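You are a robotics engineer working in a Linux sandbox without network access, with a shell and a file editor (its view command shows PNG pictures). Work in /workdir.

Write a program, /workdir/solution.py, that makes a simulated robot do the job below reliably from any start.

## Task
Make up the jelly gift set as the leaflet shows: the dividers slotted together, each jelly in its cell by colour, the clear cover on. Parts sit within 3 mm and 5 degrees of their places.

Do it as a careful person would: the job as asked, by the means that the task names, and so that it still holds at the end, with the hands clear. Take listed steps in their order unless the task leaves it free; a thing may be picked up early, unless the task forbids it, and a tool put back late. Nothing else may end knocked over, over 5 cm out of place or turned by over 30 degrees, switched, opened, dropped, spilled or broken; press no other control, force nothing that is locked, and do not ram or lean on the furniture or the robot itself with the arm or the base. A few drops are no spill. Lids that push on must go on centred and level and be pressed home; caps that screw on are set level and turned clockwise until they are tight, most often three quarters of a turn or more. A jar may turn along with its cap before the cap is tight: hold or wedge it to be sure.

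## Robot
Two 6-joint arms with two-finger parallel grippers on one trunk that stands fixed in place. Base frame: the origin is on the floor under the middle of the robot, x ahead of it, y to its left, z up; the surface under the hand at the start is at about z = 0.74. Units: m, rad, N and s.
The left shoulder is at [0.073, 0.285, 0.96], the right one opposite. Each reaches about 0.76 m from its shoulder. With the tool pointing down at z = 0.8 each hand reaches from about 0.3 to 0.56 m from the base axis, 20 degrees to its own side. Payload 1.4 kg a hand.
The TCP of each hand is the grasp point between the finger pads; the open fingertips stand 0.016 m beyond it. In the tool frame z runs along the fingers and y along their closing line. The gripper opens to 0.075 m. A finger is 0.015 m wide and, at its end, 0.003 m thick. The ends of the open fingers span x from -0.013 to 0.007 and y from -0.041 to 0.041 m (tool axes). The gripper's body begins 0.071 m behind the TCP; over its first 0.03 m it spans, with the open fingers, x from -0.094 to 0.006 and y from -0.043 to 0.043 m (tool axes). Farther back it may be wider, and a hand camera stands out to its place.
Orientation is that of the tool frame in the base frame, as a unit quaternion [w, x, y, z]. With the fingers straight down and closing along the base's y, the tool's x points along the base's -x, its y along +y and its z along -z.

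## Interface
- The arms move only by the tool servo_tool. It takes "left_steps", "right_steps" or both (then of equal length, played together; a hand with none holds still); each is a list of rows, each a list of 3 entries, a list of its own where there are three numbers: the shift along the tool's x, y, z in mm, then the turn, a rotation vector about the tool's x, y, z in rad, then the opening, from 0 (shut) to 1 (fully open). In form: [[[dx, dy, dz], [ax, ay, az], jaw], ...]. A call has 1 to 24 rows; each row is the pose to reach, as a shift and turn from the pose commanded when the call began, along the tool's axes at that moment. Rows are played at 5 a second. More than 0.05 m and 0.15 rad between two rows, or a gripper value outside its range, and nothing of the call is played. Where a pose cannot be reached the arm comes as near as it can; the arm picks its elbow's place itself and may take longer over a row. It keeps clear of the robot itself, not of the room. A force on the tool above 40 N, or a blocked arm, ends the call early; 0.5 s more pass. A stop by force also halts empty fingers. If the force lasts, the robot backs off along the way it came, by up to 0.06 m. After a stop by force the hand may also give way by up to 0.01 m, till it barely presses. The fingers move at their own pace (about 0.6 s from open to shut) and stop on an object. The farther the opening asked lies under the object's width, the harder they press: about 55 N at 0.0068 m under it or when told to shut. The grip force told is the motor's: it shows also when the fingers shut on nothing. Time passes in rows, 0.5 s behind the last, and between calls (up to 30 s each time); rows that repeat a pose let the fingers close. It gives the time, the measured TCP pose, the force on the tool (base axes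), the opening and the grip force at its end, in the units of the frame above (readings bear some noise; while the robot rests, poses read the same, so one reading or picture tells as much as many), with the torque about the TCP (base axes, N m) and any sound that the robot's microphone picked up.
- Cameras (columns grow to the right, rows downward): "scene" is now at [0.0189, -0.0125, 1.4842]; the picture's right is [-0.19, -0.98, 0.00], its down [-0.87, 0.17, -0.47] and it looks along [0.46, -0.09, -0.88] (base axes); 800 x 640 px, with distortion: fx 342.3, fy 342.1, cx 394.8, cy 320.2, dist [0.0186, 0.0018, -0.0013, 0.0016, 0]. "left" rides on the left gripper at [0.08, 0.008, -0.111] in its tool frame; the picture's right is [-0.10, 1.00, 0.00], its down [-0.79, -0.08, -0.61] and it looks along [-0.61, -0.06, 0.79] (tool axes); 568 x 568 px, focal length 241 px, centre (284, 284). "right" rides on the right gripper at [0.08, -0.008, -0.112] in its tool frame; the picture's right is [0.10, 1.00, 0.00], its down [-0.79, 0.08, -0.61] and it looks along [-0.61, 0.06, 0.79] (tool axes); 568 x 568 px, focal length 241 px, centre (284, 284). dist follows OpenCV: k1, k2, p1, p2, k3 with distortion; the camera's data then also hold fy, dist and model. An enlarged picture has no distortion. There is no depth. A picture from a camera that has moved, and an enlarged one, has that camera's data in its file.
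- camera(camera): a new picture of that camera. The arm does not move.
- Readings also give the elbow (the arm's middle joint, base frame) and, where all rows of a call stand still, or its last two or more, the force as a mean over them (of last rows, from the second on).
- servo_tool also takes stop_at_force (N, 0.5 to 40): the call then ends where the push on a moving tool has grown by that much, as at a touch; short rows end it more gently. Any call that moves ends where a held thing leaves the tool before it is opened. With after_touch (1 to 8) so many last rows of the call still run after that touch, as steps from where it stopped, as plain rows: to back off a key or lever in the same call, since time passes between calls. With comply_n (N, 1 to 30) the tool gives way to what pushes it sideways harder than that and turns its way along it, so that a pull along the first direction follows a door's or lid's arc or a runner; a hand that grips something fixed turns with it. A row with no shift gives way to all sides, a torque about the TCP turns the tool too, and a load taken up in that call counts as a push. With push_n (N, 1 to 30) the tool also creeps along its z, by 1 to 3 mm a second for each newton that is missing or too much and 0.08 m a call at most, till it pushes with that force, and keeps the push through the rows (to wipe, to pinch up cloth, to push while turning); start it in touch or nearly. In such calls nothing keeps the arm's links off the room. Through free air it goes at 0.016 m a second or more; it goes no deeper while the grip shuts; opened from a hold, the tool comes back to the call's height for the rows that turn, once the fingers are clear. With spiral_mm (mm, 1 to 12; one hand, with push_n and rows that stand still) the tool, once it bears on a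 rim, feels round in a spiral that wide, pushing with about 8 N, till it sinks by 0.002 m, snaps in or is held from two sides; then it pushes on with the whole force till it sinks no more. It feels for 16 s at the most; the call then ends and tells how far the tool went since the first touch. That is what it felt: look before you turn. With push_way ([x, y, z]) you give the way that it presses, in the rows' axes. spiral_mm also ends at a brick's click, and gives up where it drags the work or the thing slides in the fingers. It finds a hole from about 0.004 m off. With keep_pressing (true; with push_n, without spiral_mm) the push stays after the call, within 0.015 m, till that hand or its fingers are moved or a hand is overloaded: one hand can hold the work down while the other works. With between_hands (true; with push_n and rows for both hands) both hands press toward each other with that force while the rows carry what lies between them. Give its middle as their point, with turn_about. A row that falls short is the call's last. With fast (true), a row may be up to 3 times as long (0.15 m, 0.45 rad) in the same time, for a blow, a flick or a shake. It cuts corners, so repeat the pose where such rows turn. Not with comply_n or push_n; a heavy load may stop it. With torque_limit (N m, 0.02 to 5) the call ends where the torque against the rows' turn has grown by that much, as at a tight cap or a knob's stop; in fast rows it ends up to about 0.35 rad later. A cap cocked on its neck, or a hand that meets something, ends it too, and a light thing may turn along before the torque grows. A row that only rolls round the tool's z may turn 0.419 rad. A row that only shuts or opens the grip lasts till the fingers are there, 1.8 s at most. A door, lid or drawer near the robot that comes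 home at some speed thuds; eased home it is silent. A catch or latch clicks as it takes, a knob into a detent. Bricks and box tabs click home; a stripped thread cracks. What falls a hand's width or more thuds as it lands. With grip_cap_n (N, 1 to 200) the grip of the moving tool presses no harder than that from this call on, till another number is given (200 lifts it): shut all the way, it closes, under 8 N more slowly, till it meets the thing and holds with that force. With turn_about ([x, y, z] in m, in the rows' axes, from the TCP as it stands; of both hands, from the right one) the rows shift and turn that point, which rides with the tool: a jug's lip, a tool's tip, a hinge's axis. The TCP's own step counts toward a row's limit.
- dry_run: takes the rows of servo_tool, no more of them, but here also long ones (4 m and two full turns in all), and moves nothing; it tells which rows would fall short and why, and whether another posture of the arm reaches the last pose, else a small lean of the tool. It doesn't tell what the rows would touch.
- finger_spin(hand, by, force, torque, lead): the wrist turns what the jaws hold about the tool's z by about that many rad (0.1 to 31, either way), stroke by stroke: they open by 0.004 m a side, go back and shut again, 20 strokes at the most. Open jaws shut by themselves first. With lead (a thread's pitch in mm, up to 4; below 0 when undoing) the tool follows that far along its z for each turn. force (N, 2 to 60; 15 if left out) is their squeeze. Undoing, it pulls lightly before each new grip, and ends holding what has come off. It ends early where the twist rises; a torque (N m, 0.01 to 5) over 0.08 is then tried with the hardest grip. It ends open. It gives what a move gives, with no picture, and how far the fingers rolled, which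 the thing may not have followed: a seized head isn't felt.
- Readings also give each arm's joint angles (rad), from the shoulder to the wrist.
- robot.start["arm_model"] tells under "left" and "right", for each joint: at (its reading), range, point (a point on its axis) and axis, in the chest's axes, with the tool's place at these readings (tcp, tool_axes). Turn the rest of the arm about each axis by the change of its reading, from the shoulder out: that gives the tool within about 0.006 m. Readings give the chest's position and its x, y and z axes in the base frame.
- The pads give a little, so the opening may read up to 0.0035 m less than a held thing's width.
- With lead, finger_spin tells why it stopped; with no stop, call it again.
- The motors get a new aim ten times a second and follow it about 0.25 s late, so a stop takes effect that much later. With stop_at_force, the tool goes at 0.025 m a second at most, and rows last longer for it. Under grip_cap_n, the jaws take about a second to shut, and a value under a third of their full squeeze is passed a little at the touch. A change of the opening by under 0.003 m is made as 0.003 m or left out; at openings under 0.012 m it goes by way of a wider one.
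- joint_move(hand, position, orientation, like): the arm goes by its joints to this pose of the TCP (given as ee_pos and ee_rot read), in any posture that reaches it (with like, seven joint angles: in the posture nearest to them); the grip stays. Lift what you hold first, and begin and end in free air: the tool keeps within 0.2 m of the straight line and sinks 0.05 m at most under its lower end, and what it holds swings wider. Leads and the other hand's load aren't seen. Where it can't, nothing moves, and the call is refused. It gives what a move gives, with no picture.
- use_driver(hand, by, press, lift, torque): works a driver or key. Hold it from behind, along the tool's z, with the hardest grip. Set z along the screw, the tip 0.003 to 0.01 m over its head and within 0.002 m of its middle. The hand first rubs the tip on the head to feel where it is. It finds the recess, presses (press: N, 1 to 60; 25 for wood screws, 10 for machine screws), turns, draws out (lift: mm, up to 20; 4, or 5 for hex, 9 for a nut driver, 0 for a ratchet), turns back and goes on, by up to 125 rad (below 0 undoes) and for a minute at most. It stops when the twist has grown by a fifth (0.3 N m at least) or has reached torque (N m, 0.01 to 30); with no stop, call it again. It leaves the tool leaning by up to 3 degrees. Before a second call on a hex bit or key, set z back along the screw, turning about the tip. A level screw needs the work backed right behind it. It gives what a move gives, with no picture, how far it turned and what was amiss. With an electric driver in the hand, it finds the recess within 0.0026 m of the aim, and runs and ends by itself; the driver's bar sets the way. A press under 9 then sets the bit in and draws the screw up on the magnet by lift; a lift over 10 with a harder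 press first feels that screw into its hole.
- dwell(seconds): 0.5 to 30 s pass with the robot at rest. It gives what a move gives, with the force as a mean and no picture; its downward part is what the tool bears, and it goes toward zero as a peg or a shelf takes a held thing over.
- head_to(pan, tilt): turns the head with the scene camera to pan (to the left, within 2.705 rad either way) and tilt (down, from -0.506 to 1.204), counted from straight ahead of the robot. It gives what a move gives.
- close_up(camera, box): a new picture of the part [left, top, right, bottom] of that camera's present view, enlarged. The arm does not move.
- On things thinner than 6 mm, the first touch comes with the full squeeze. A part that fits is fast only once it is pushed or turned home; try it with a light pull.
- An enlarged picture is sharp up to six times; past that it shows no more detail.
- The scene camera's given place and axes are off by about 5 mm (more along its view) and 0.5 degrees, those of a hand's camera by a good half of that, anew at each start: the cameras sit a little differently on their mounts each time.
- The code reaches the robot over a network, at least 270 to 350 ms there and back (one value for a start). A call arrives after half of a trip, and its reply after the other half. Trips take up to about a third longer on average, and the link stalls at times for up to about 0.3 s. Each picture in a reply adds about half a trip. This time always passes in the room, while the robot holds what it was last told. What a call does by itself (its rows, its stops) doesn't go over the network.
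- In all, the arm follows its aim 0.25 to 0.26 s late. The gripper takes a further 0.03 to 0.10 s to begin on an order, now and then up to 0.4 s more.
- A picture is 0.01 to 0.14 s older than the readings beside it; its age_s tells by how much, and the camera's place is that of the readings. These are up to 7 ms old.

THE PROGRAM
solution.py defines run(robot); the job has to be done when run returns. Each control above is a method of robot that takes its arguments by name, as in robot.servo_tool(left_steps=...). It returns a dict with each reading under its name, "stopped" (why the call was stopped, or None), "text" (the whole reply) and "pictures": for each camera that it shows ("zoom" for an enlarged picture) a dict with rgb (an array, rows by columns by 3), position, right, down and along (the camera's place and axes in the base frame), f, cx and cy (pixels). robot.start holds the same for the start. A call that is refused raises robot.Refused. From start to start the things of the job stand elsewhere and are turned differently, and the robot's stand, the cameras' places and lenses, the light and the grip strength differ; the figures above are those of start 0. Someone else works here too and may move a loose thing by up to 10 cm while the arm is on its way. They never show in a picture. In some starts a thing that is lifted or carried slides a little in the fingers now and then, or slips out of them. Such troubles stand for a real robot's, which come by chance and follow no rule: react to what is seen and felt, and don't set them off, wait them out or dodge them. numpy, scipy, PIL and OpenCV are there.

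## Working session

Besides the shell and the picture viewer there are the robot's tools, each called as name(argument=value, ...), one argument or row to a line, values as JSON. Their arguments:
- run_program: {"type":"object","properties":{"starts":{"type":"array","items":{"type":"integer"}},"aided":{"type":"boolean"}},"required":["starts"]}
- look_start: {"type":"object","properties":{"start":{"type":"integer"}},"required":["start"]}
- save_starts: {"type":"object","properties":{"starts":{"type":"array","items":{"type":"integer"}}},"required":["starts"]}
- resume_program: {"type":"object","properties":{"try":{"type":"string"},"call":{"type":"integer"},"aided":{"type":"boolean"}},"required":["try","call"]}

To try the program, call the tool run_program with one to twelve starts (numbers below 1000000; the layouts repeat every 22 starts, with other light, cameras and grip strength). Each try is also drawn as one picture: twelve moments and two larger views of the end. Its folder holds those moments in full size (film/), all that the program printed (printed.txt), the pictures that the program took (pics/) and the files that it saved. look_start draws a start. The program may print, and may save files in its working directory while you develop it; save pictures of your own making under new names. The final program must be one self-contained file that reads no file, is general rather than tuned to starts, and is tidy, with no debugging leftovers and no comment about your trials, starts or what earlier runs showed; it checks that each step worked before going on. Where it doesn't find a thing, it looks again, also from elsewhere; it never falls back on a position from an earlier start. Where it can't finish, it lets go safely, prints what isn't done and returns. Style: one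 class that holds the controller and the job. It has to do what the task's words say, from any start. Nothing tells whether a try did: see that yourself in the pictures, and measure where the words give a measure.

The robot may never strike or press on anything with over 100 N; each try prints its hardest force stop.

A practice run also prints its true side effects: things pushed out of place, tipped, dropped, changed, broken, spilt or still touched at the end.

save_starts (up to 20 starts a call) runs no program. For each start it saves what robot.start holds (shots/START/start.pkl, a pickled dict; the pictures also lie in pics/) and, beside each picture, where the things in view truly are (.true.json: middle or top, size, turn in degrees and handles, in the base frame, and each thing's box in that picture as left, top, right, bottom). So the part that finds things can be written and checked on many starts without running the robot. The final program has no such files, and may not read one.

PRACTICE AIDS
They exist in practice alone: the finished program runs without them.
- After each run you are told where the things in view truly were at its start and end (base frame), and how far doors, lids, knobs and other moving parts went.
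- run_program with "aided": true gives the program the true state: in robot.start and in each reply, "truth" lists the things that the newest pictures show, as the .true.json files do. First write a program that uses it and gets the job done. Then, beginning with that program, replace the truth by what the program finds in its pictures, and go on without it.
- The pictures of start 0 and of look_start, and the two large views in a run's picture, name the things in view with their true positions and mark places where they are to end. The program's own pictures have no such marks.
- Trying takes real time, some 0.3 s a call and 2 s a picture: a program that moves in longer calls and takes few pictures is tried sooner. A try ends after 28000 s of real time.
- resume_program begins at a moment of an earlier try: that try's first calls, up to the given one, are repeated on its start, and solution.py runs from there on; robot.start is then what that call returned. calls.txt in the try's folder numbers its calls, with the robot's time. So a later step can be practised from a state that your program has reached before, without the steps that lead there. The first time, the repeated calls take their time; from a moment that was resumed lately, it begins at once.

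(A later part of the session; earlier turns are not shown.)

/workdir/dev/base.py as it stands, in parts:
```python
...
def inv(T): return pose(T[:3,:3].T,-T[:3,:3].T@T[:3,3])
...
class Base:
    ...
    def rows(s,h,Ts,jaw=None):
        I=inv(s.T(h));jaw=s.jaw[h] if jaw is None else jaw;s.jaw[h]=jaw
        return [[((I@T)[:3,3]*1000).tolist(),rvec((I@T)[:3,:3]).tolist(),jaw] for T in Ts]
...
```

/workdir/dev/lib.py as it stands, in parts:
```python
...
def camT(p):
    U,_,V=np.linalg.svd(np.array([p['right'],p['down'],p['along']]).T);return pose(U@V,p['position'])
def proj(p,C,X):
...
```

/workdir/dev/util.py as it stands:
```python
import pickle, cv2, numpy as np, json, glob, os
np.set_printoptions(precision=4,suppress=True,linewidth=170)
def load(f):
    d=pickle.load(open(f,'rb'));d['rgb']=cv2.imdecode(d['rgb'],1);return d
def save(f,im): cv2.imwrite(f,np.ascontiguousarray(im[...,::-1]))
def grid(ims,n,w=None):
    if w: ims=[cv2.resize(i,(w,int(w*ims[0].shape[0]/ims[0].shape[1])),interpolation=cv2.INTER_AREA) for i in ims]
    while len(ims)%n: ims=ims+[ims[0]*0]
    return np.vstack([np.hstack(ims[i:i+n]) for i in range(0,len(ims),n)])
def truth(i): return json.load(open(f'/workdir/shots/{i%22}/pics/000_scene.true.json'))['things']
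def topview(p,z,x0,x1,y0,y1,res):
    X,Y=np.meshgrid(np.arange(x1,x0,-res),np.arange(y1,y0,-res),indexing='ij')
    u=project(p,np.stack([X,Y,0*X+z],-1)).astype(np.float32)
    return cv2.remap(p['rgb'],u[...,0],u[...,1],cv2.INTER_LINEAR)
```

View /workdir/v/a.png

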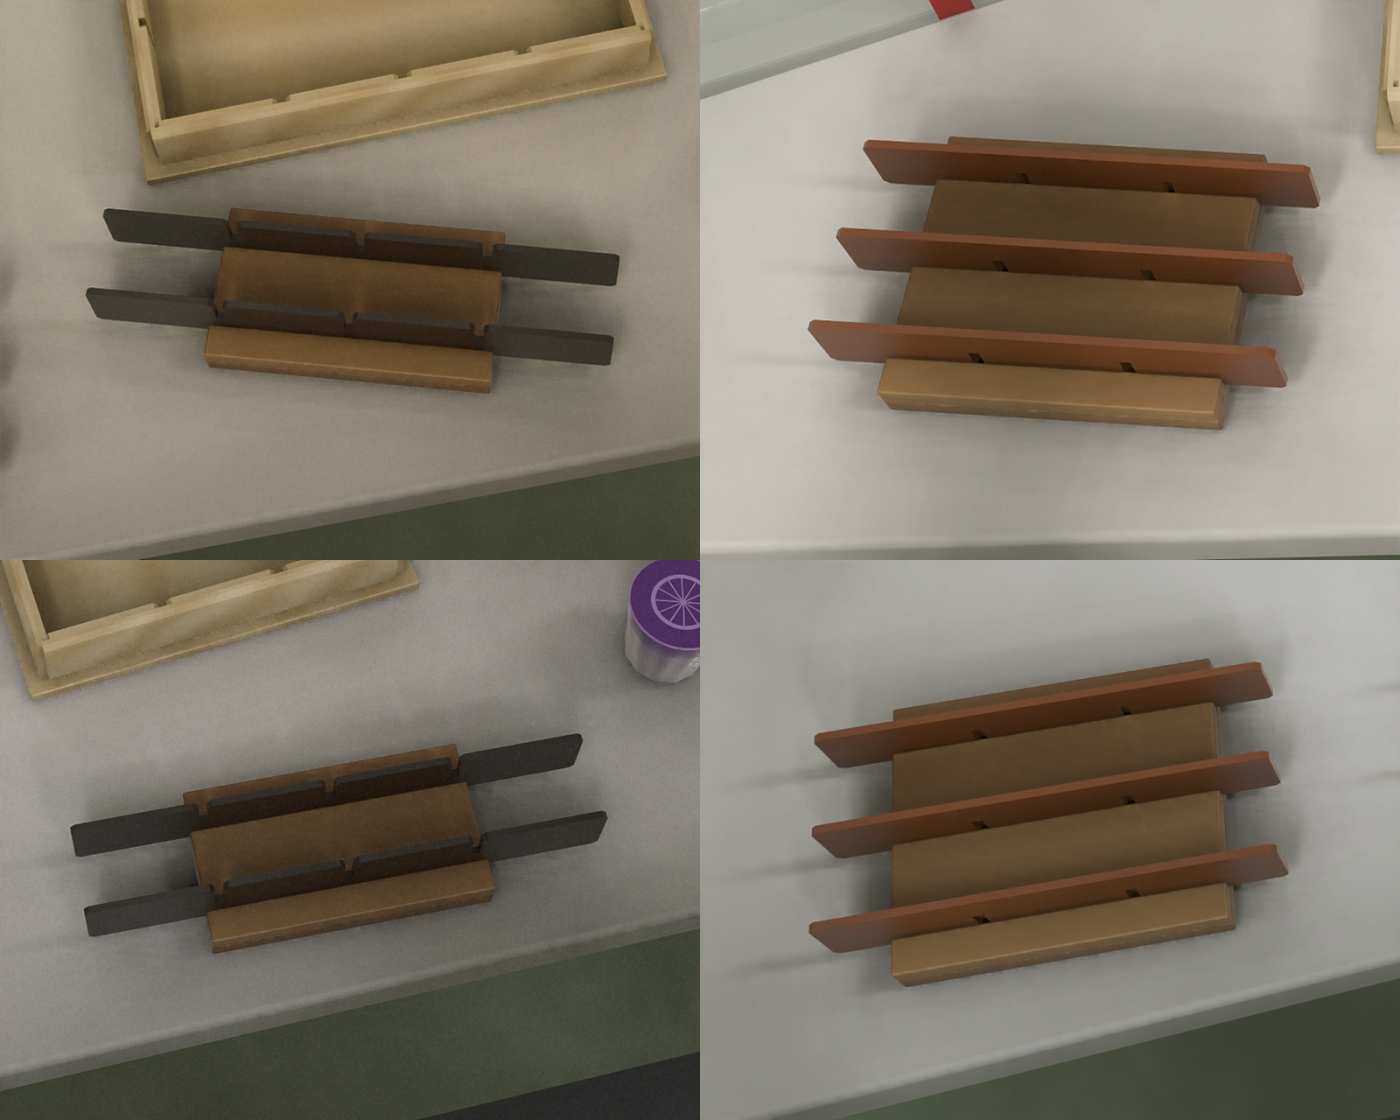

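View /workdir/v/b.png

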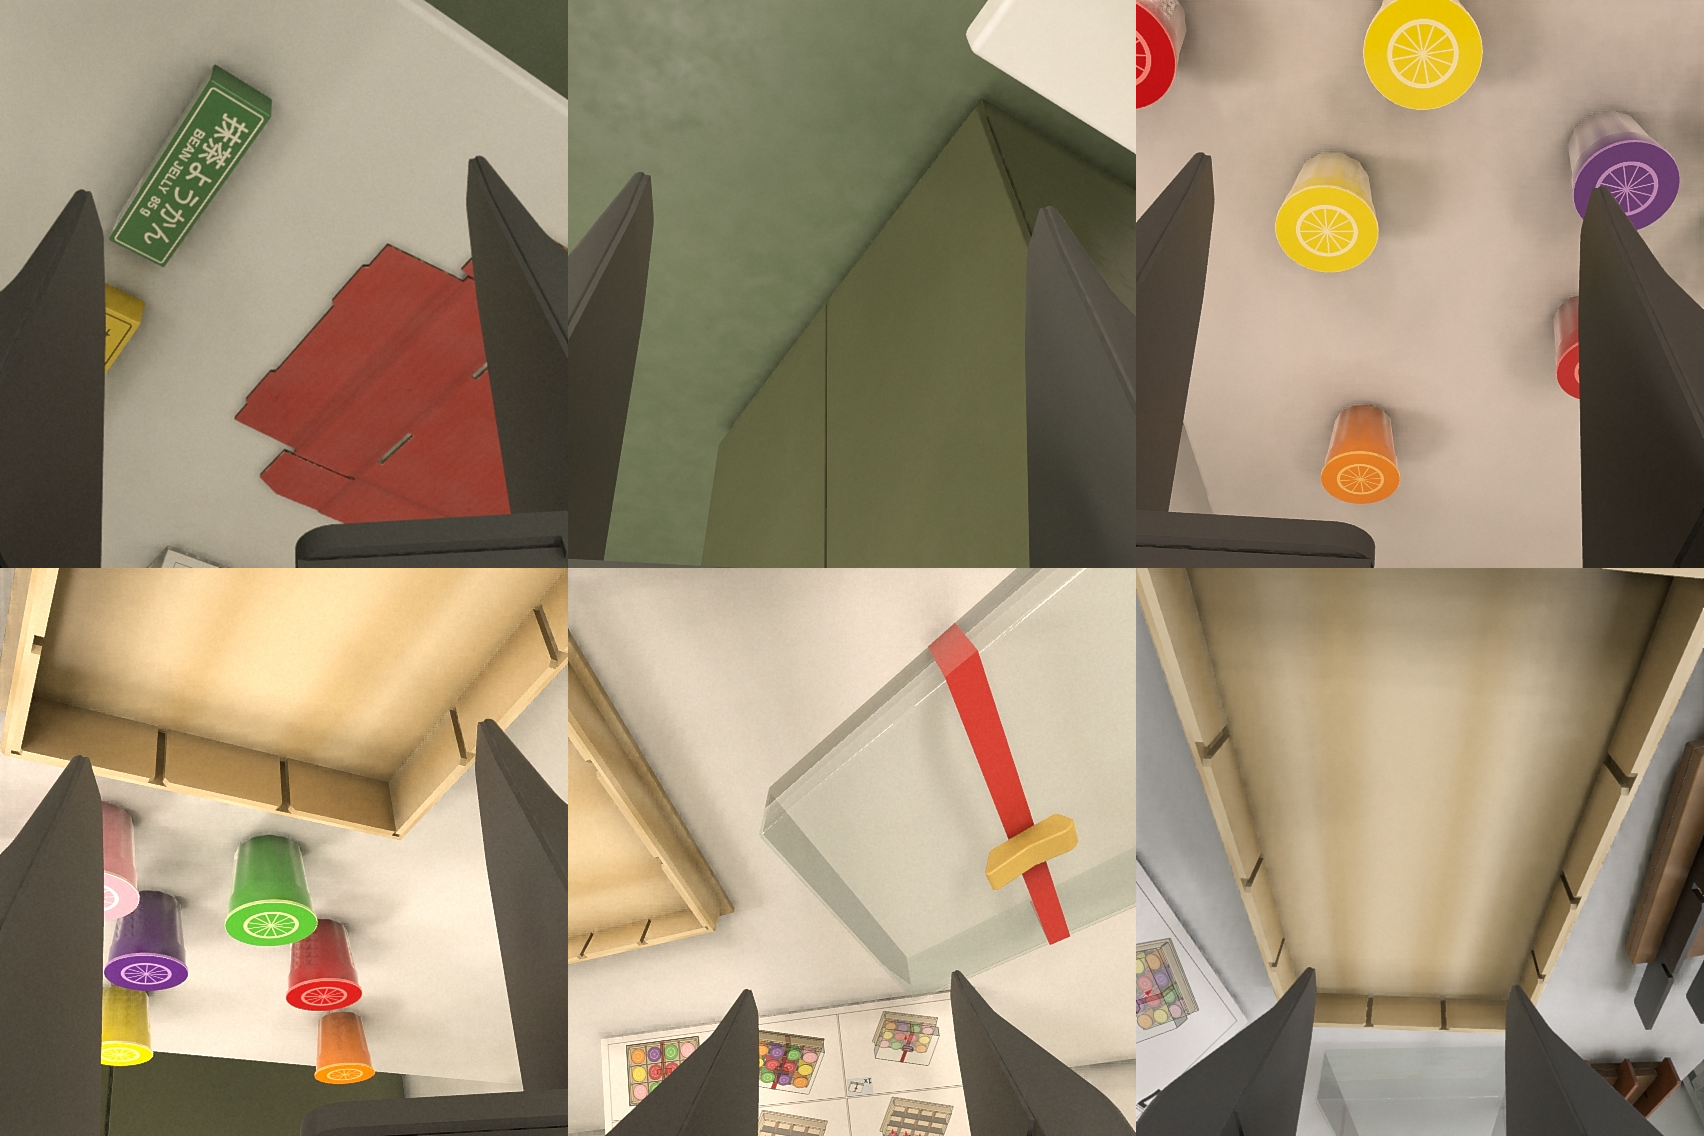

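```bash
mkdir -p /workdir/src && cd /workdir && cat > src/1_geometry.py <<'EOF'
"""Makes up the jelly gift set: five dividers, twelve jellies by colour, the clear cover.

Every part has a model of convex solids. Its edges are matched in the pictures, and one
Kalman filter keeps the parts' places together with the errors of the cameras and arms.
Units are m and rad, except for the models, which are given in mm.
"""
from itertools import product
from types import SimpleNamespace as Record

import cv2
import numpy as np
from scipy import ndimage
from scipy.spatial import ConvexHull

TABLE = 0.74
SIDE = {"left": 1.0, "right": -1.0}


# ---------------------------------------------------------------- poses

def rotation(vector):
    return cv2.Rodrigues(np.asarray(vector, float))[0]


def rotation_vector(R):
    axis = np.array([R[2, 1] - R[1, 2], R[0, 2] - R[2, 0], R[1, 0] - R[0, 1]]) / 2
    sine = np.linalg.norm(axis)
    if sine < 1e-6 and np.trace(R) < 0:
        return cv2.Rodrigues(R)[0].ravel()
    return axis * np.arctan2(sine, (np.trace(R) - 1) / 2) / max(sine, 1e-15)


def pose(position=(0, 0, 0), R=np.eye(3)):
    T = np.eye(4)
    T[:3, :3], T[:3, 3] = R, position
    return T


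def upright(x, y, z=0.0, yaw=0.0):
    return pose((x, y, z), rotation((0, 0, yaw)))


def inverse(T):
    return pose(-T[:3, :3].T @ T[:3, 3], T[:3, :3].T)


def nudge(step):
    """The pose for a shift and a rotation vector."""
    return pose(step[:3], rotation(step[3:]))


def step_between(A, B):
    """The shift and rotation vector, in the axes of pose A, that lead to pose B."""
    D = inverse(A) @ B
    return np.r_[D[:3, 3], rotation_vector(D[:3, :3])]


def moved(T, points):
    return np.asarray(points) @ T[:3, :3].T + T[:3, 3]


def raised(T, height):
    return pose((0, 0, height)) @ T


def yaw_of(T):
    return np.arctan2(T[1, 0], T[0, 0])


def lean_of(T):
    return np.arccos(np.clip(T[2, 2], -1, 1))


def wrapped(angle, period=2 * np.pi):
    return (angle + period / 2) % period - period / 2


def unit(vectors):
    return vectors / (np.linalg.norm(vectors, axis=-1, keepdims=True) + 1e-12)


def tool_pose(position, heading=0.0, tilt=0.0):
    """Fingers down, then tilted toward the heading; they close across the heading."""
    return pose(position, rotation((0, 0, heading)) @ rotation((0, np.pi - tilt, 0)))


# ---------------------------------------------------------------- the arms

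JOINT_LOW = np.array([-2.58, -1.535, 0.30, -1.535, 0.035, -2.059])
JOINT_HIGH = np.array([3.01, 2.059, 3.054, 1.535, 3.106, 2.059])
UPPER_ARM, FOREARM, WRIST = 0.264, np.array([0.245, 0.0, 0.06]), 0.074
WRIST_IN_TOOL = np.array([-0.044, 0.0, -0.1663])


def shoulder(hand):
    return np.array([0.06, 0.3 * SIDE[hand], 0.96])


def link_poses(hand, q):
    """The poses of the six links and of the tool, from the shoulder out."""
    side, right = SIDE[hand], np.pi / 2
    links = [pose(shoulder(hand), rotation((0, 0, -side * q[0])))]
    for offset, turn in (((0.02, 0, 0), (0, q[1], 0)),
                         ((0, 0, UPPER_ARM), (0, q[2] - right, 0)),
                         (FOREARM, (0, q[3] - right, 0)),
                         ((0, 0, -WRIST), (side * (q[4] - right), 0, 0)),
                         ((0, 0, 0), (0, 0, side * q[5])),
                         (WRIST_IN_TOOL, (0, np.pi, 0))):
        links.append(links[-1] @ pose(offset, rotation(turn)))
    return links


def joints_for(hand, T):
    """The joint angles for one tool pose or a stack of them; NaN where out of reach."""
    side, R = SIDE[hand], T[..., :3, :3]
    x, y, z = np.moveaxis(T[..., :3, 3] + R @ WRIST_IN_TOOL - shoulder(hand), -1, 0)
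    swing = np.arctan2(y, x)
    c, s = np.cos(swing)[..., None], np.sin(swing)[..., None]
    out, across = c * R[..., 0, :] + s * R[..., 1, :], c * R[..., 1, :] - s * R[..., 0, :]
    pitch = np.arctan2(out[..., 2], -R[..., 2, 2])
    reach, height = np.hypot(x, y) - 0.02 - WRIST * np.sin(pitch), z + WRIST * np.cos(pitch)
    forearm = np.linalg.norm(FOREARM)
    cosine = (reach ** 2 + height ** 2 - UPPER_ARM ** 2 - forearm ** 2) / (2 * UPPER_ARM * forearm)
    bend = np.arccos(np.where(abs(cosine) <= 1, cosine, np.nan))
    lift = np.arctan2(reach, height) - np.arctan2(forearm * np.sin(bend), UPPER_ARM + forearm * cosine)
    elbow = bend + np.arctan2(FOREARM[2], FOREARM[0])
    return np.stack([-side * swing, lift, elbow, np.pi - pitch - lift - elbow,
                     np.pi / 2 + side * np.arcsin(np.clip(across[..., 2], -1, 1)),
                     side * np.arctan2(-across[..., 0], across[..., 1])], -1)


def joint_margin(q):
    """How far the joint nearest to its limit is from it; negative where out of reach."""
    return np.nan_to_num(np.minimum(q - JOINT_LOW, JOINT_HIGH - q).min(-1), nan=-1.0)


EOF
cat > src/2_models.py <<'EOF'
# ---------------------------------------------------------------- models

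TABLE_RGB = np.array([160.0, 153.0, 140.0])
WOOD, RACK_BROWN, DARK_GREY, RED_BROWN = (180, 148, 96), (108, 76, 44), (52, 51, 47), (112, 58, 32)
GLASS, RIBBON, GOLD, UNKNOWN = (138, 140, 125), (150, 40, 36), (170, 128, 52), (np.nan,) * 3
JELLY_RGB = {"orange": (196, 108, 26), "purple": (76, 34, 100), "green": (72, 142, 42),
             "pink": (192, 122, 130), "yellow": (192, 166, 30), "red": (162, 32, 34)}
PATTERN = (("orange", "purple", "green", "pink"),
           ("yellow", "red", "red", "yellow"),
           ("pink", "green", "purple", "orange"))
PITCH, FLOOR, DIVIDER_HEIGHT, JELLY_HEIGHT, COVER_HEIGHT = 0.054, 0.006, 0.028, 0.044, 0.052


def box(xs, ys, zs):
    return list(product(xs, ys, zs))


def prism(outline, ys):
    return [(x, y, z) for x, z in outline for y in ys]


def cone(radii, zs, sides=24):
    angles = np.arange(sides) * 2 * np.pi / sides
    return [(r * np.cos(a) / np.cos(np.pi / sides), r * np.sin(a) / np.cos(np.pi / sides), z)
            for r, z in zip(radii, zs) for a in angles]


def model(solids, spacing=4.0):
    """Joins convex solids, each (corners, colour), and spreads sample points over their edges."""
    planes, colours, corners, points, tangents = [], [], [], [np.zeros((0, 3))], [np.zeros((0, 3))]
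    for vertices, colour in solids:
        hull = ConvexHull(np.array(vertices, float))
        faces = hull.equations[np.unique(hull.equations.round(5), axis=0, return_index=True)[1]]
        planes.append(faces * [1, 1, 1, 1e-3])
        colours.append(colour)
        corners.append(hull.points * 1e-3)
        if colour is UNKNOWN:
            continue
        on_face = abs(hull.points @ faces[:, :3].T + faces[:, 3]) < 1e-4
        for i, j in zip(*np.nonzero(np.triu(on_face.astype(int) @ on_face.T >= 2, 1))):
            edge = hull.points[j] - hull.points[i]
            count = int(np.linalg.norm(edge) / spacing + 0.6)
            points.append(hull.points[i] + np.outer(np.arange(count) + 0.5, edge) / max(count, 1))
            tangents.append(np.tile(unit(edge), (count, 1)))
    sizes = [len(p) for p in planes]
    low, high = np.vstack(corners).min(0), np.vstack(corners).max(0)
    return Record(planes=np.vstack(planes), first=np.cumsum([0] + sizes[:-1]), corners=corners,
                  owner=np.repeat(np.arange(len(sizes)), sizes), colours=np.array(colours, float),
                  points=np.vstack(points) * 1e-3, tangents=np.vstack(tangents),
                  low=low, high=high, middle=(low + high) / 2, radius=np.linalg.norm(high - low) / 2)


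def tray_model(inner=106.5, back=109.5, top=111.6, outer=113.6, flange=119.5, shoulder_z=31.0, groove=1.85,
               mouth=4.0, mouth_z=31.0):
    solids = [box((-flange, flange), (27 - flange, flange - 27), (0, 6))]
    for quarter in range(4):
        inset, trim = (0, 27) if quarter % 2 == 0 else (27, 0)
        section = ((back, 6), (back, 34), (top, 34), (outer, shoulder_z), (outer, 6))
        wall = [[(x, end * (x - trim), z) for x, z in section for end in (-1, 1)]]
        stops = (None, -27, 27, None) if quarter % 2 == 0 else (None, -54, 0, 54, None)
        for a, b in zip(stops, stops[1:]):
            wall.append([(x, y, z) for x in (inner, back)
                         for gap, z in ((groove, 6), (groove, mouth_z), (mouth, 34))
                         for y in (trim - inner if a is None else a + gap, inner - trim if b is None else b - gap)])
        solids += [moved(upright(0, 0, 0, quarter * np.pi / 2) @ pose((-inset, 0, 0)), piece) for piece in wall]
    return model([(piece, WOOD) for piece in solids], 6.0)


def divider_model(half, slots, slots_up, colour, slot=2.0, bevel=2.0):
    height = (lambda z: z) if slots_up else (lambda z: 28 - z)
    outlines = [[(end * x, z) for end in (-1, 1) for x, z in ((half - bevel, 0), (half, bevel), (half, 14))]]
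    stops = [-half - slot, *slots, half + slot]
    for a, b in zip(np.add(stops, slot), np.subtract(stops[1:], slot)):
        outlines.append([(a, 14), (a, 28 - bevel), (a + bevel, 28), (b - bevel, 28), (b, 28 - bevel), (b, 14)])
    return model([(prism([(x, height(z)) for x, z in outline], (-1.5, 1.5)), colour) for outline in outlines])


def rack_model(half_width, half_length=55.0, top=18.0):
    return model([(box((-half_length, half_length), (-half_width, half_width), (0, top)), RACK_BROWN)], 6.0)


def jelly_model(rgb, lid=22.5, outside=13.6, inside=12.0, foot=17.0, neck=20.0):
    pale = 0.5 * np.array(rgb) + 0.5 * np.array((205, 195, 178))
    cup = 0.6 * np.array(rgb) + 0.25 * TABLE_RGB
    return model([(cone((foot, neck), (0, 43), 12), cup), (cone((lid, lid), (43, 44)), rgb),
                  (cone((outside, outside), (44, 44.02)), pale), (cone((inside, inside), (44.02, 44.04)), rgb)], 5.0)


def cover_model(x=117.0, y=90.0, z=52.0, band=7.0, wing=23.0, foot=18.0, thick=7.0, high=20.0, waist=16.0):
    solids = [(box((-x, x), (-y, y), (0, z)), GLASS), (box((-band, band), (-y - 0.3, y + 0.3), (0, z + 0.3)), RIBBON)]
    for end in (-1, 1):
        outline = ((0, z), (end * foot, z), (end * wing, z + high), (0, z + waist))
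        solids.append((prism(outline, (-thick, thick)), GOLD))
    return model(solids, 5.0)


TRAY, COVER = tray_model(), cover_model()
DIVIDER = {"long": divider_model(109, (-54, 0, 54), True, DARK_GREY),
           "short": divider_model(82, (-27, 27), False, RED_BROWN)}
RACK = {"long": rack_model(34.0), "short": rack_model(52.0)}
JELLY = {colour: jelly_model(rgb) for colour, rgb in JELLY_RGB.items()}
FINGER = np.array([(-5.5, 0, 16), (6, 0, 16), (-5.5, 3, 16), (6, 3, 16), (6, 7, -5), (-27, 3, -5),
                   (6, 0, -63), (6, 27, -63), (-90, 0, -63), (-90, 27, -63)])


def gripper_model(width):
    """The gripper as something that hides the view, a little larger than it is."""
    finger = np.vstack([FINGER + offset for offset in box((-2, 2), (-1.5, 2), (0, 2))]) + (0, 500 * width, 0)
    body = box((-96, 12), (-52, 52), (-190, -58))
    return model([(finger, UNKNOWN), (finger * (1, -1, 1), UNKNOWN), (body, UNKNOWN)])


ARM_LINKS = {1: model([(box((-55, 55), (-55, 55), (-50, 310)), UNKNOWN)]),
             2: model([(box((-45, 285), (-50, 50), (-40, 110)), UNKNOWN)]),
             3: model([(box((-45, 45), (-50, 50), (-110, 40)), UNKNOWN)]),
             6: model([(box((0, 104), (-24, 24), (-138, -106)), UNKNOWN)])}


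EOF
cat > src/3_vision.py <<'EOF'
# ---------------------------------------------------------------- matching edges

LUMA_CHROMA = np.array([[0.2, 0.2, 0.2], [0.7, 0.0, -0.7], [-0.5, 1.0, -0.5]]) / TABLE_RGB


def pixels(view, points):
    """Where points in the camera's axes lie in its picture."""
    return view.centre + view.f * points[..., :2] / np.maximum(points[..., 2:], 1e-3)


def cast(eye, targets, bodies, shrink=0.0):
    """Follows rays from the eye through the targets into bodies, each (model, pose).

    Gives the depth of the first hit, as a share of the way to the target, and the colour there."""
    depth = np.full(len(targets), np.inf)
    colour = np.tile(TABLE_RGB, (len(targets), 1))
    rays = targets - eye
    directions = unit(rays)
    for shape, T in bodies:
        to_middle = moved(T, shape.middle) - eye
        near = np.nonzero(np.linalg.norm(np.cross(directions, to_middle), axis=1) < shape.radius)[0]
        if not len(near):
            continue
        normals = shape.planes[:, :3] @ T[:3, :3].T
        rate = (normals @ rays[near].T + 1e-12).astype(np.float32)
        along = (normals @ (T[:3, 3] - eye) - shape.planes[:, 3] - shrink).astype(np.float32)[:, None] / rate
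        entry = np.where(rate < 0, along, -np.inf)
        enter = np.maximum.reduceat(entry, shape.first)
        leave = np.minimum.reduceat(np.where(rate > 0, along, np.inf), shape.first)
        enter[(enter >= leave) | (enter < 0)] = np.inf
        hit = np.nonzero(enter.min(0) < depth[near])[0]
        solid, ray = enter[:, hit].argmin(0), near[hit]
        face = np.where(shape.owner[:, None] == solid, entry[:, hit], -np.inf).argmax(0)
        depth[ray] = enter[solid, hit]
        height = eye[2] + depth[ray] * rays[ray, 2] - TABLE
        shade = (0.8 + 0.2 * normals[face, 2]) * np.clip(0.78 + 6.5 * height, 0.78, 1)
        colour[ray] = shape.colours[solid] * shade[:, None]
    return depth, colour


def expected_edges(view, camera, shape, T, others):
    """The points on a thing's edges that should show, with the change of colour across them."""
    eye, bodies = camera[:3, 3], [(shape, T), *others]
    points = moved(T, shape.points)
    across = np.cross(shape.tangents @ T[:3, :3].T, unit(points - eye))
    local = moved(inverse(camera), points)
    spots = pixels(view, local)
    inside = (spots > 4).all(1) & (spots < view.size - 5).all(1) & (local[:, 2] > 0.02)
    chosen = np.nonzero(inside & (np.linalg.norm(across, axis=1) > 0.3))[0]
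    chosen = chosen[cast(eye, points[chosen], bodies, 1e-4)[0] > 1]
    aside = unit(across[chosen]) * 3e-4
    sides = cast(eye, np.vstack([points[chosen] + aside, points[chosen] - aside]), bodies)[1]
    contrast = np.subtract(*np.split(sides, 2)) @ LUMA_CHROMA.T
    clear = np.nan_to_num(np.linalg.norm(contrast, axis=1)) > 0.045
    chosen, aside, contrast = chosen[clear], aside[clear], contrast[clear]
    spots = spots[chosen]
    tangent = unit(pixels(view, moved(inverse(camera) @ T, (shape.points + 1e-4 * shape.tangents)[chosen])) - spots)
    normal = tangent[:, ::-1] * (1, -1)
    normal *= np.sign(((pixels(view, moved(inverse(camera), points[chosen] + aside)) - spots) * normal).sum(1))[:, None]
    x, y, z = local[chosen].T
    gain = np.c_[normal, -(normal[:, 0] * x + normal[:, 1] * y) / z] * (view.f / z)[:, None]
    gain = gain @ camera[:3, :3].T @ T[:3, :3]
    return Record(spots=spots, normal=normal, contrast=contrast, points=shape.points[chosen],
                  jacobian=np.c_[gain, np.cross(shape.points[chosen], gain)])


def edge_candidates(view, edges, reach):
    """Along each point's normal, the offsets and strengths of the best fitting colour steps."""
    offsets = np.arange(-np.ceil(reach) - 1, np.ceil(reach) + 1.1, 0.5)
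    line = edges.spots[:, None] + edges.normal[:, None] * offsets[:, None]
    tangent = (edges.normal[:, ::-1] * (1, -1))[:, None]
    profile = sum(cv2.remap(view.channels, (line + k * tangent).astype(np.float32), None, cv2.INTER_CUBIC,
                            borderMode=cv2.BORDER_REPLICATE) for k in (-1.5, 0, 1.5)) / 3
    change = (profile[:, 2:] - profile[:, :-2]) * 2.5
    response = np.maximum((change * unit(edges.contrast)[:, None]).sum(2), 1e-9)
    likeness = response / (np.linalg.norm(change, axis=2) + 1e-6)
    wanted = 0.015 + 0.2 * np.linalg.norm(edges.contrast, axis=1)[:, None]
    strength = (response ** 2 / (response ** 2 + wanted ** 2) * likeness ** 2)[:, 1:-1]
    before, here, after = response[:, :-2], response[:, 1:-1], response[:, 2:]
    strength *= (here > before) & (here >= after)
    place = offsets[2:-2] + 0.25 * (before - after) / np.minimum(before - 2 * here + after, -1e-9)
    best = np.argsort(-strength, axis=1)[:, :int(2 + reach / 10)]
    return np.take_along_axis(place, best, 1), np.take_along_axis(strength, best, 1)


def align(view, edges, mean, root, spread):
    """Finds the step of a thing's pose that lays its edges best on the picture's.

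    The prior is mean + root @ (unit noise). The search begins at many steps, drawn spread
    times as widely as the prior. Gives the step, its information and the share of edges found."""
    J = edges.jacobian @ root
    width = np.percentile(np.linalg.norm(J, axis=1), 90) * spread
    places, strengths = edge_candidates(view, edges, np.clip(3 * width, 3, 90))
    prior = np.linalg.solve(root, mean)
    steps = np.random.default_rng(0).normal(size=(int(np.clip(12 * width, 1, 96)), 6)) * spread
    steps[0] = 0
    worth = min(0.5, 40 / len(J))
    blurs = np.geomspace(max(0.6 * width, 1.0), 0.7, 5 + int(3 * np.log1p(width)))
    for blur in blurs:
        misses = places - (steps @ J.T)[:, :, None]
        weights = strengths * np.exp(-0.5 * np.minimum((misses / blur) ** 2, 60))
        found = weights.sum(2)
        weights /= found[:, :, None] + 0.15
        gains = weights.sum(2) * worth / blur ** 2
        pull = (weights * places).sum(2) @ J * worth / blur ** 2 + prior
        steps = np.linalg.solve((J.T * gains[:, None]) @ J + np.eye(6), pull[..., None])[..., 0]
    best = np.argmax(worth * np.log1p(found / 0.15).sum(1) - 0.25 * ((steps - prior) ** 2).sum(1))
    edges.found = found[best] > 0.2
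    return root @ steps[best], (edges.jacobian.T * gains[best]) @ edges.jacobian, edges.found.mean()


def view_of(picture):
    """A picture with its camera's stated pose and with the colour channels used for matching."""
    U, _, V = np.linalg.svd(np.array([picture["right"], picture["down"], picture["along"]]).T)
    rgb = np.asarray(picture["rgb"], np.float32)
    return Record(rgb=rgb, stated=pose(picture["position"], U @ V), f=picture["f"],
                  centre=np.array([picture["cx"], picture["cy"]]), size=np.array(rgb.shape[1::-1]),
                  channels=cv2.GaussianBlur(rgb @ LUMA_CHROMA.T.astype(np.float32), (0, 0), 0.7))


EOF
cat > dev/off.py <<'EOF'
# offline helpers on top of src/1..3
import pickle,json,glob,os,sys,time
for f in sorted(glob.glob('/workdir/src/[123]*.py')): exec(compile(open(f).read(),f,'exec'))
exec(open('/workdir/dev/util.py').read())
from scipy.spatial.transform import Rotation as Rot
def qpose(r,h):
    q=r[h+'_ee_rot'];return pose(r[h+'_ee_pos'],Rot.from_quat([*q[1:],q[0]]).as_matrix())
def V(f):
    p=load(f);v=view_of(p);v.cam=p['cam'];v.last=p['last'];v.name=f;return v
def adj(T):
    R=T[:3,:3];p=T[:3,3];K=np.array([[0,-p[2],p[1]],[p[2],0,-p[0]],[-p[1],p[0],0]]);return np.block([[R,K@R],[0*R,R]])
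def fit(v,C,shape,T,others,S,move='thing',rounds=4,fixed=()):
    """S: covariance of the thing's step (own axes). move: which pose takes the correction"""
    root=np.linalg.cholesky(S+1e-12*np.eye(6));T0=T;C0=C
    for k in range(rounds):
        # world stays; the camera or the thing moves
        e=expected_edges(v,C,shape,T,list(others)+[(s,C@inverse(v.stated)@P) for s,P in fixed])
        if len(e.spots)<8: return None
        mean=step_between(inverse(C)@T,inverse(C0)@T0)
        st,info,q=align(v,e,mean,root,[1,.25,.05,.01,.01][k])
        if move=='thing': T=T@nudge(st)
        else: C=T@inverse(nudge(st))@inverse(T)@C
    e.step=st
    return Record(C=C,T=T,q=q,e=e,info=info)
def hand_S(v,T,s=(.008,.04)):
    A=adj(inverse(T)@v.stated@pose((0,0,.0)));return A@np.diag(np.repeat(s,3)**2)@A.T
def grip(v): return [] if v.cam=='scene' else [(gripper_model(v.last[v.cam+'_width']),qpose(v.last,v.cam))]
def draw(v,es,im=None):
    im=v.rgb.astype('uint8').copy() if im is None else im
    for e in es:
        u=e.spots+e.normal*(e.jacobian@getattr(e,'step',np.zeros(6)))[:,None]
        for a,f in zip(u,getattr(e,'found',np.ones(len(u)))):
            x,y=np.round(a).astype(int)
            if 0<x<im.shape[1]-1 and 0<y<im.shape[0]-1: im[y:y+2,x:x+2]=(0,255,0) if f else (255,0,255)
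    return im
def tT(t,z=TABLE): return upright(*t['centre'][:2],z,np.radians(t['yaw']))
def world(i):
    tr=truth(i);W={'tray':(TRAY,tT(tr[0]))}
    for k in range(1,6): W['d%d'%k]=(DIVIDER['long' if k<3 else 'short'],tT(tr[k],.748))
    for n,ks in(('long',[1,2]),('short',[3,4,5])): W[n]=(RACK[n],upright(*np.mean([tr[k]['centre'][:2] for k in ks],0),TABLE,np.radians(tr[ks[0]]['yaw'])))
    for k,t in enumerate(tr[6:]):
        if 'jelly' in t['name']: W['j%d'%k]=(JELLY[t['name'].split()[0]],tT(t))
    return W
EOF
cat > dev/m1.py <<'EOF'
exec(open('dev/off.py').read())
print(len(TRAY.points),len(TRAY.planes),len(JELLY['red'].points),len(DIVIDER['long'].points))
q=np.array([.3,.8,1.2,.9,1.3,-.5])
for h in SIDE: print(joints_for(h,link_poses(h,q)[-1]),link_poses(h,q)[-1][:3,3])
ims=[];out={}
for i in range(22):
    W=world(i);row=[]
    for n in ('tray','R1','R2','L2'):
        if not os.path.exists(f'sv/{i}/{n}.pk'): continue
        v=V(f'sv/{i}/{n}.pk');s,T=W['tray'];t=time.time()
        r=fit(v,v.stated,s,T,[w for k,w in W.items() if k!='tray'],hand_S(v,T,(.008,.04) if n!='tray' else (.005,.01)),'cam',fixed=grip(v))
        d=step_between(v.stated,r.C);row.append('%s %.2f n%d %.0fmm %.1fdeg'%(n,r.q,len(r.e.spots),np.linalg.norm(d[:3])*1e3,np.degrees(np.linalg.norm(d[3:]))))
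        out[v.name]=r.C
        if i in(0,3) and n!='R2': ims.append(draw(v,[r.e])[:568,:568])
    print(i,' | '.join(row),'%.2fs'%(time.time()-t))
pickle.dump(out,open('dev/traycams.pkl','wb'))
save('v/a.png',grid(ims,3))
EOF
rm -f v/a.png; python3 dev/m1.py
```

```text
1942 138 300 528
[ 0.3  0.8  1.2  0.9  1.3 -0.5] [0.5086 0.1359 0.8544]
[ 0.3  0.8  1.2  0.9  1.3 -0.5] [ 0.5086 -0.1359  0.8544]
0 tray 0.62 n729 9mm 0.2deg | R1 0.66 n614 6mm 1.6deg | R2 0.68 n526 10mm 2.1deg | L2 0.62 n588 7mm 1.9deg 0.20s
1 tray 0.62 n726 9mm 0.5deg | R1 0.63 n640 8mm 1.0deg | R2 0.63 n591 9mm 1.4deg | L2 0.62 n623 5mm 3.8deg 0.17s
2 tray 0.64 n728 5mm 0.3deg | R1 0.68 n651 6mm 1.9deg | R2 0.64 n411 5mm 1.9deg | L2 0.73 n545 11mm 6.3deg 0.17s
3 tray 0.76 n729 7mm 0.3deg | R1 0.77 n673 4mm 2.0deg | R2 0.69 n569 8mm 2.0deg | L2 0.76 n563 2mm 1.1deg 0.19s
4 tray 0.72 n725 5mm 0.2deg | R1 0.70 n648 8mm 4.8deg | R2 0.67 n546 12mm 4.9deg | L2 0.66 n641 9mm 1.9deg 0.18s
5 tray 0.63 n686 5mm 0.8deg | R1 0.75 n599 3mm 3.2deg | R2 0.68 n531 7mm 3.5deg | L2 0.74 n566 7mm 1.9deg 0.16s
6 tray 0.69 n823 8mm 0.5deg | R1 0.68 n656 4mm 2.9deg | R2 0.64 n571 9mm 2.6deg | L2 0.65 n660 8mm 5.8deg 0.19s
7 tray 0.76 n729 1mm 0.7deg | R1 0.72 n617 8mm 3.6deg | R2 0.69 n375 8mm 3.2deg | L2 0.81 n607 7mm 3.3deg 0.19s
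8 tray 0.72 n806 6mm 0.3deg | R1 0.64 n658 5mm 5.2deg | R2 0.78 n615 7mm 4.8deg | L2 0.78 n585 5mm 3.5deg 0.15s
9 tray 0.60 n727 7mm 0.1deg | R1 0.65 n666 7mm 1.5deg | R2 0.68 n493 5mm 1.1deg | L2 0.55 n631 4mm 2.6deg 0.15s
10 tray 0.68 n730 4mm 0.5deg | R1 0.70 n590 3mm 2.3deg | R2 0.70 n399 3mm 2.1deg | L2 0.71 n553 6mm 4.3deg 0.16s
11 tray 0.60 n710 5mm 0.4deg | R1 0.74 n621 4mm 2.4deg | R2 0.77 n580 9mm 2.6deg | L2 0.68 n629 10mm 6.5deg 0.18s
12 tray 0.65 n728 9mm 0.5deg | R1 0.65 n617 10mm 3.6deg | R2 0.66 n371 9mm 3.0deg | L2 0.50 n632 5mm 1.3deg 0.18s
13 tray 0.64 n701 9mm 0.8deg | R1 0.63 n627 8mm 2.6deg | R2 0.48 n638 8mm 2.5deg | L2 0.62 n605 9mm 1.8deg 0.14s
14 tray 0.64 n704 8mm 0.9deg | R1 0.70 n593 6mm 1.9deg | R2 0.66 n440 7mm 2.3deg | L2 0.60 n641 7mm 3.3deg 0.17s
15 tray 0.70 n729 5mm 0.1deg | R1 0.70 n601 7mm 5.4deg | R2 0.69 n554 7mm 4.8deg | L2 0.72 n506 10mm 3.0deg 0.17s
16 tray 0.61 n709 9mm 0.3deg | R1 0.65 n645 6mm 1.5deg | R2 0.53 n641 5mm 1.5deg | L2 0.59 n615 8mm 2.2deg 0.15s
17 tray 0.64 n660 6mm 0.5deg | R1 0.66 n658 11mm 2.0deg | R2 0.68 n493 11mm 2.1deg | L2 0.77 n615 8mm 2.0deg 0.16s
18 tray 0.69 n725 10mm 0.3deg | R1 0.76 n667 2mm 5.2deg | R2 0.11 n385 7mm 3.7deg | L2 0.63 n649 4mm 1.3deg 0.18s
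19 tray 0.64 n720 4mm 0.5deg | R1 0.64 n662 15mm 4.6deg | R2 0.57 n500 13mm 4.4deg | L2 0.58 n525 10mm 1.6deg 0.18s
20 tray 0.63 n731 9mm 0.3deg | R1 0.69 n663 10mm 4.0deg | R2 0.61 n598 15mm 4.5deg | L2 0.73 n522 10mm 4.6deg 0.18s
21 tray 0.60 n706 14mm 0.2deg | R1 0.58 n692 3mm 2.3deg | R2 0.53 n414 4mm 2.0deg | L2 0.62 n481 5mm 2.9deg 0.18s
```

View /workdir/v/a.png

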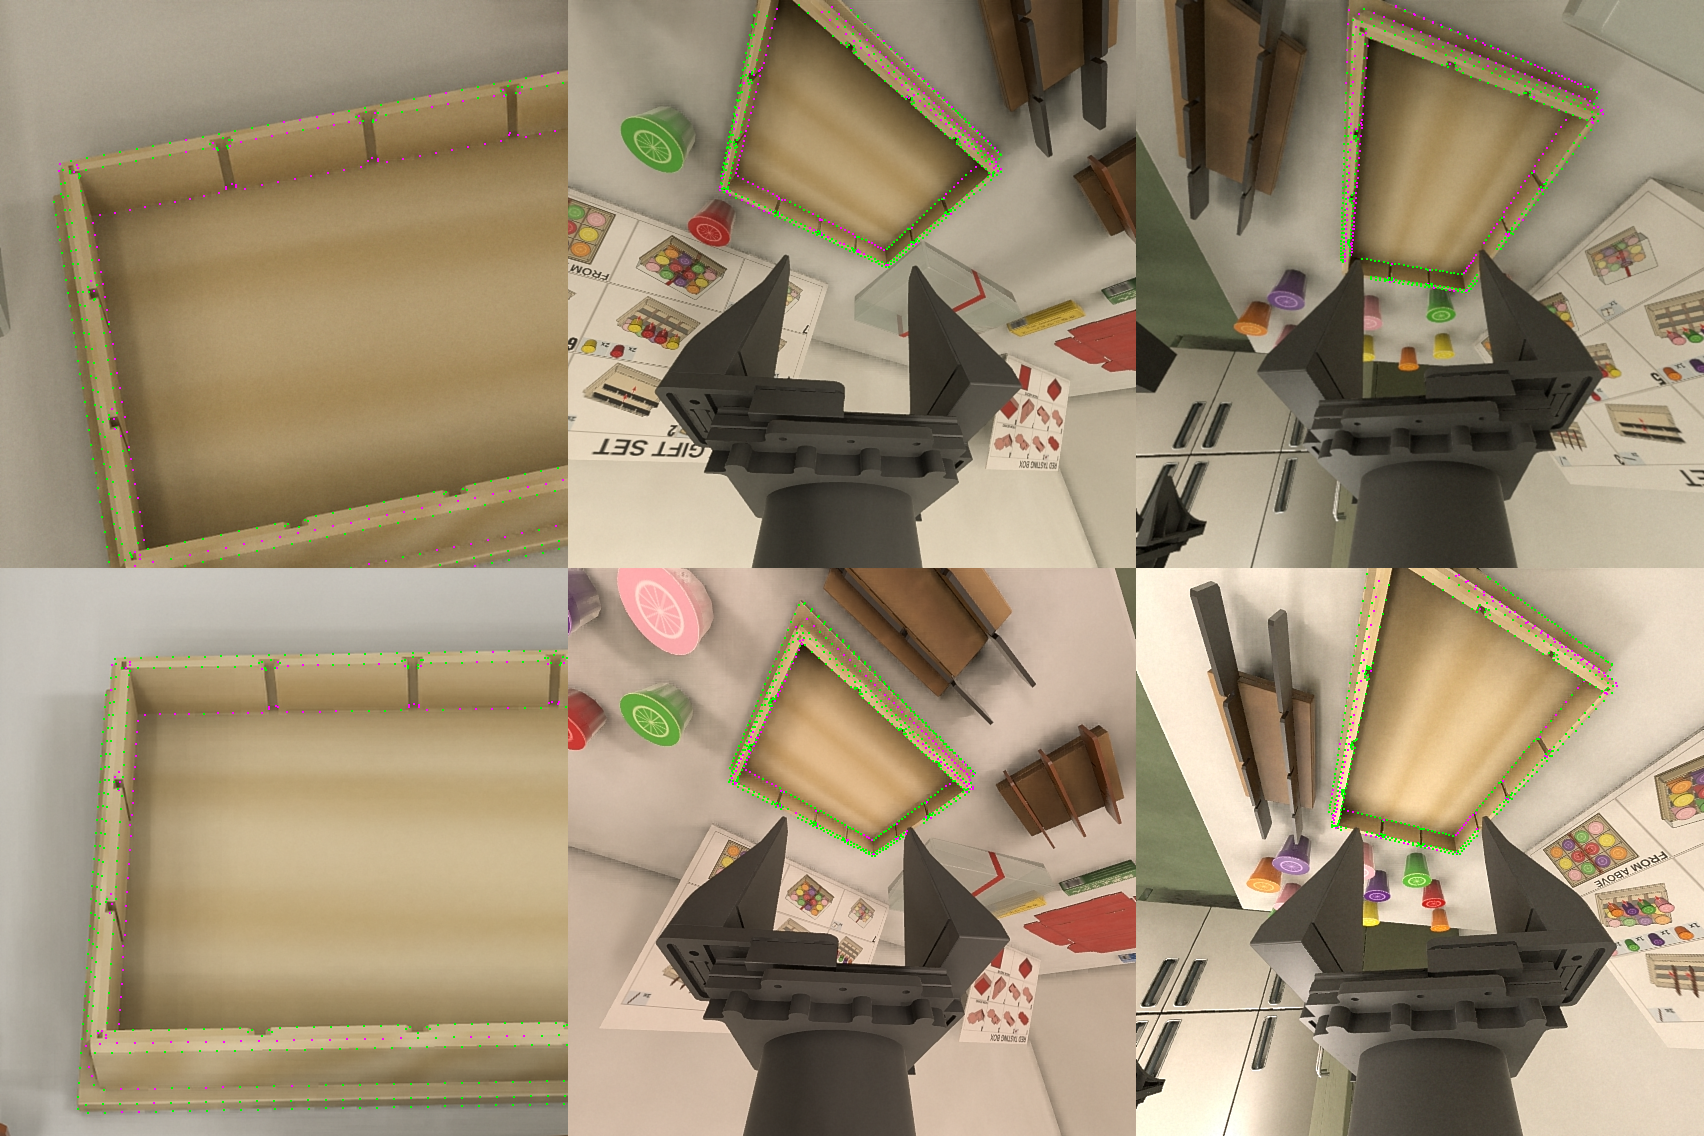

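```bash
cd /workdir && cat >> dev/off.py <<'EOF'
from scipy.spatial import cKDTree
def residuals(v,e):
    pl,st=edge_candidates(v,e,3);k=(st*np.exp(-.5*(pl/2)**2)).argmax(1);i=np.arange(len(k));return pl[i,k],st[i,k]
def geomfit(views,build,g,rounds=3,prior=2.):
    """views: Records with v,C,T,others,S,fixed"""
    for it in range(rounds):
        M=build(**g);dP=[(build(**{**g,k:g[k]+1e-3}).points-M.points)/1e-3 for k in g];tree=cKDTree(M.points);rows=[];rhs=[];qs=[]
        for w in views:
            r=fit(w.v,w.C,M,w.T,w.others,w.S,rounds=2,fixed=w.fixed)
            if r is None: continue
            w.T=r.T;w.r=r;qs.append(r.q)
            if r.q<.35: continue
            e=expected_edges(w.v,w.C,M,w.T,list(w.others)+[(s,w.C@inverse(w.v.stated)@P) for s,P in w.fixed]);idx=tree.query(e.points)[1];res,st=residuals(w.v,e)
            wt=np.sqrt(st/(1+res**2))*(st>.2)
            Jg=np.array([(e.jacobian[:,:3]*d[idx]).sum(1) for d in dP]).T*wt[:,None]
            Jp=np.vstack([e.jacobian@np.linalg.cholesky(w.S+1e-12*np.eye(6))*wt[:,None],np.eye(6)]);Q=np.linalg.qr(Jp)[0]
            Jg=np.vstack([Jg,np.zeros((6,len(g)))]);b=np.r_[res*wt,np.zeros(6)]
            rows.append(Jg-Q@(Q.T@Jg));rhs.append(b-Q@(Q.T@b))
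        A=np.vstack(rows);b=np.concatenate(rhs);H=A.T@A+np.eye(len(g))/prior**2*10;d=np.linalg.solve(H,A.T@b)
        for k,x in zip(list(g),d): g[k]+=x
        print({k:round(float(x),2) for k,x in g.items()},'rms',b.std().round(2),'q',np.mean(qs).round(2),len(rows))
    print('sd',np.sqrt(np.diag(np.linalg.inv(H))).round(2))
    return g
def diag(*s): return np.diag(np.array(s if len(s)==6 else np.repeat(s,3))**2)
EOF
cat > dev/m2.py <<'EOF'
exec(open('dev/off.py').read())
cams=pickle.load(open('dev/traycams.pkl','rb'))
for kinds in (('tray',),('R1','L2','R2')):
  views=[]
  for i in range(0,22,1 if len(kinds)==1 else 2):
    W=world(i)
    for n in kinds:
        f=f'sv/{i}/{n}.pk'
        if f not in cams: continue
        v=V(f);views.append(Record(v=v,C=cams[f],T=W['tray'][1],others=[w for k,w in W.items() if k!='tray'],S=diag(.001,.005),fixed=grip(v)))
  geomfit(views,tray_model,dict(inner=106.5, back=109.5, top=111.6, outer=113.6, shoulder_z=31.0, groove=1.85,mouth=4.0, mouth_z=31.0))
EOF
time python3 dev/m2.py
```

```text
{'inner': 106.5, 'back': 109.53, 'top': 111.63, 'outer': 113.61, 'shoulder_z': 31.04, 'groove': 1.97, 'mouth': 3.9, 'mouth_z': 31.69} rms 0.28 q 0.66 22
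{'inner': 106.5, 'back': 109.54, 'top': 111.63, 'outer': 113.61, 'shoulder_z': 31.05, 'groove': 2.01, 'mouth': 3.88, 'mouth_z': 31.9} rms 0.27 q 0.67 22
{'inner': 106.5, 'back': 109.54, 'top': 111.64, 'outer': 113.61, 'shoulder_z': 31.06, 'groove': 2.02, 'mouth': 3.67, 'mouth_z': 31.91} rms 0.27 q 0.67 22
sd [0.01 0.02 0.02 0.01 0.04 0.02 0.06 0.05]
{'inner': 106.48, 'back': 109.43, 'top': 111.79, 'outer': 113.73, 'shoulder_z': 30.7, 'groove': 1.99, 'mouth': 3.77, 'mouth_z': 31.35} rms 0.33 q 0.65 32
{'inner': 106.5, 'back': 109.43, 'top': 111.9, 'outer': 113.79, 'shoulder_z': 30.51, 'groove': 2.03, 'mouth': 3.72, 'mouth_z': 31.42} rms 0.33 q 0.64 32
{'inner': 106.52, 'back': 109.45, 'top': 111.96, 'outer': 113.82, 'shoulder_z': 30.47, 'groove': 2.05, 'mouth': 3.69, 'mouth_z': 31.43} rms 0.33 q 0.64 32
sd [0.03 0.05 0.03 0.03 0.12 0.05 0.05 0.12]
real	0m10.793s
user	0m20.412s
sys	0m0.200s
```

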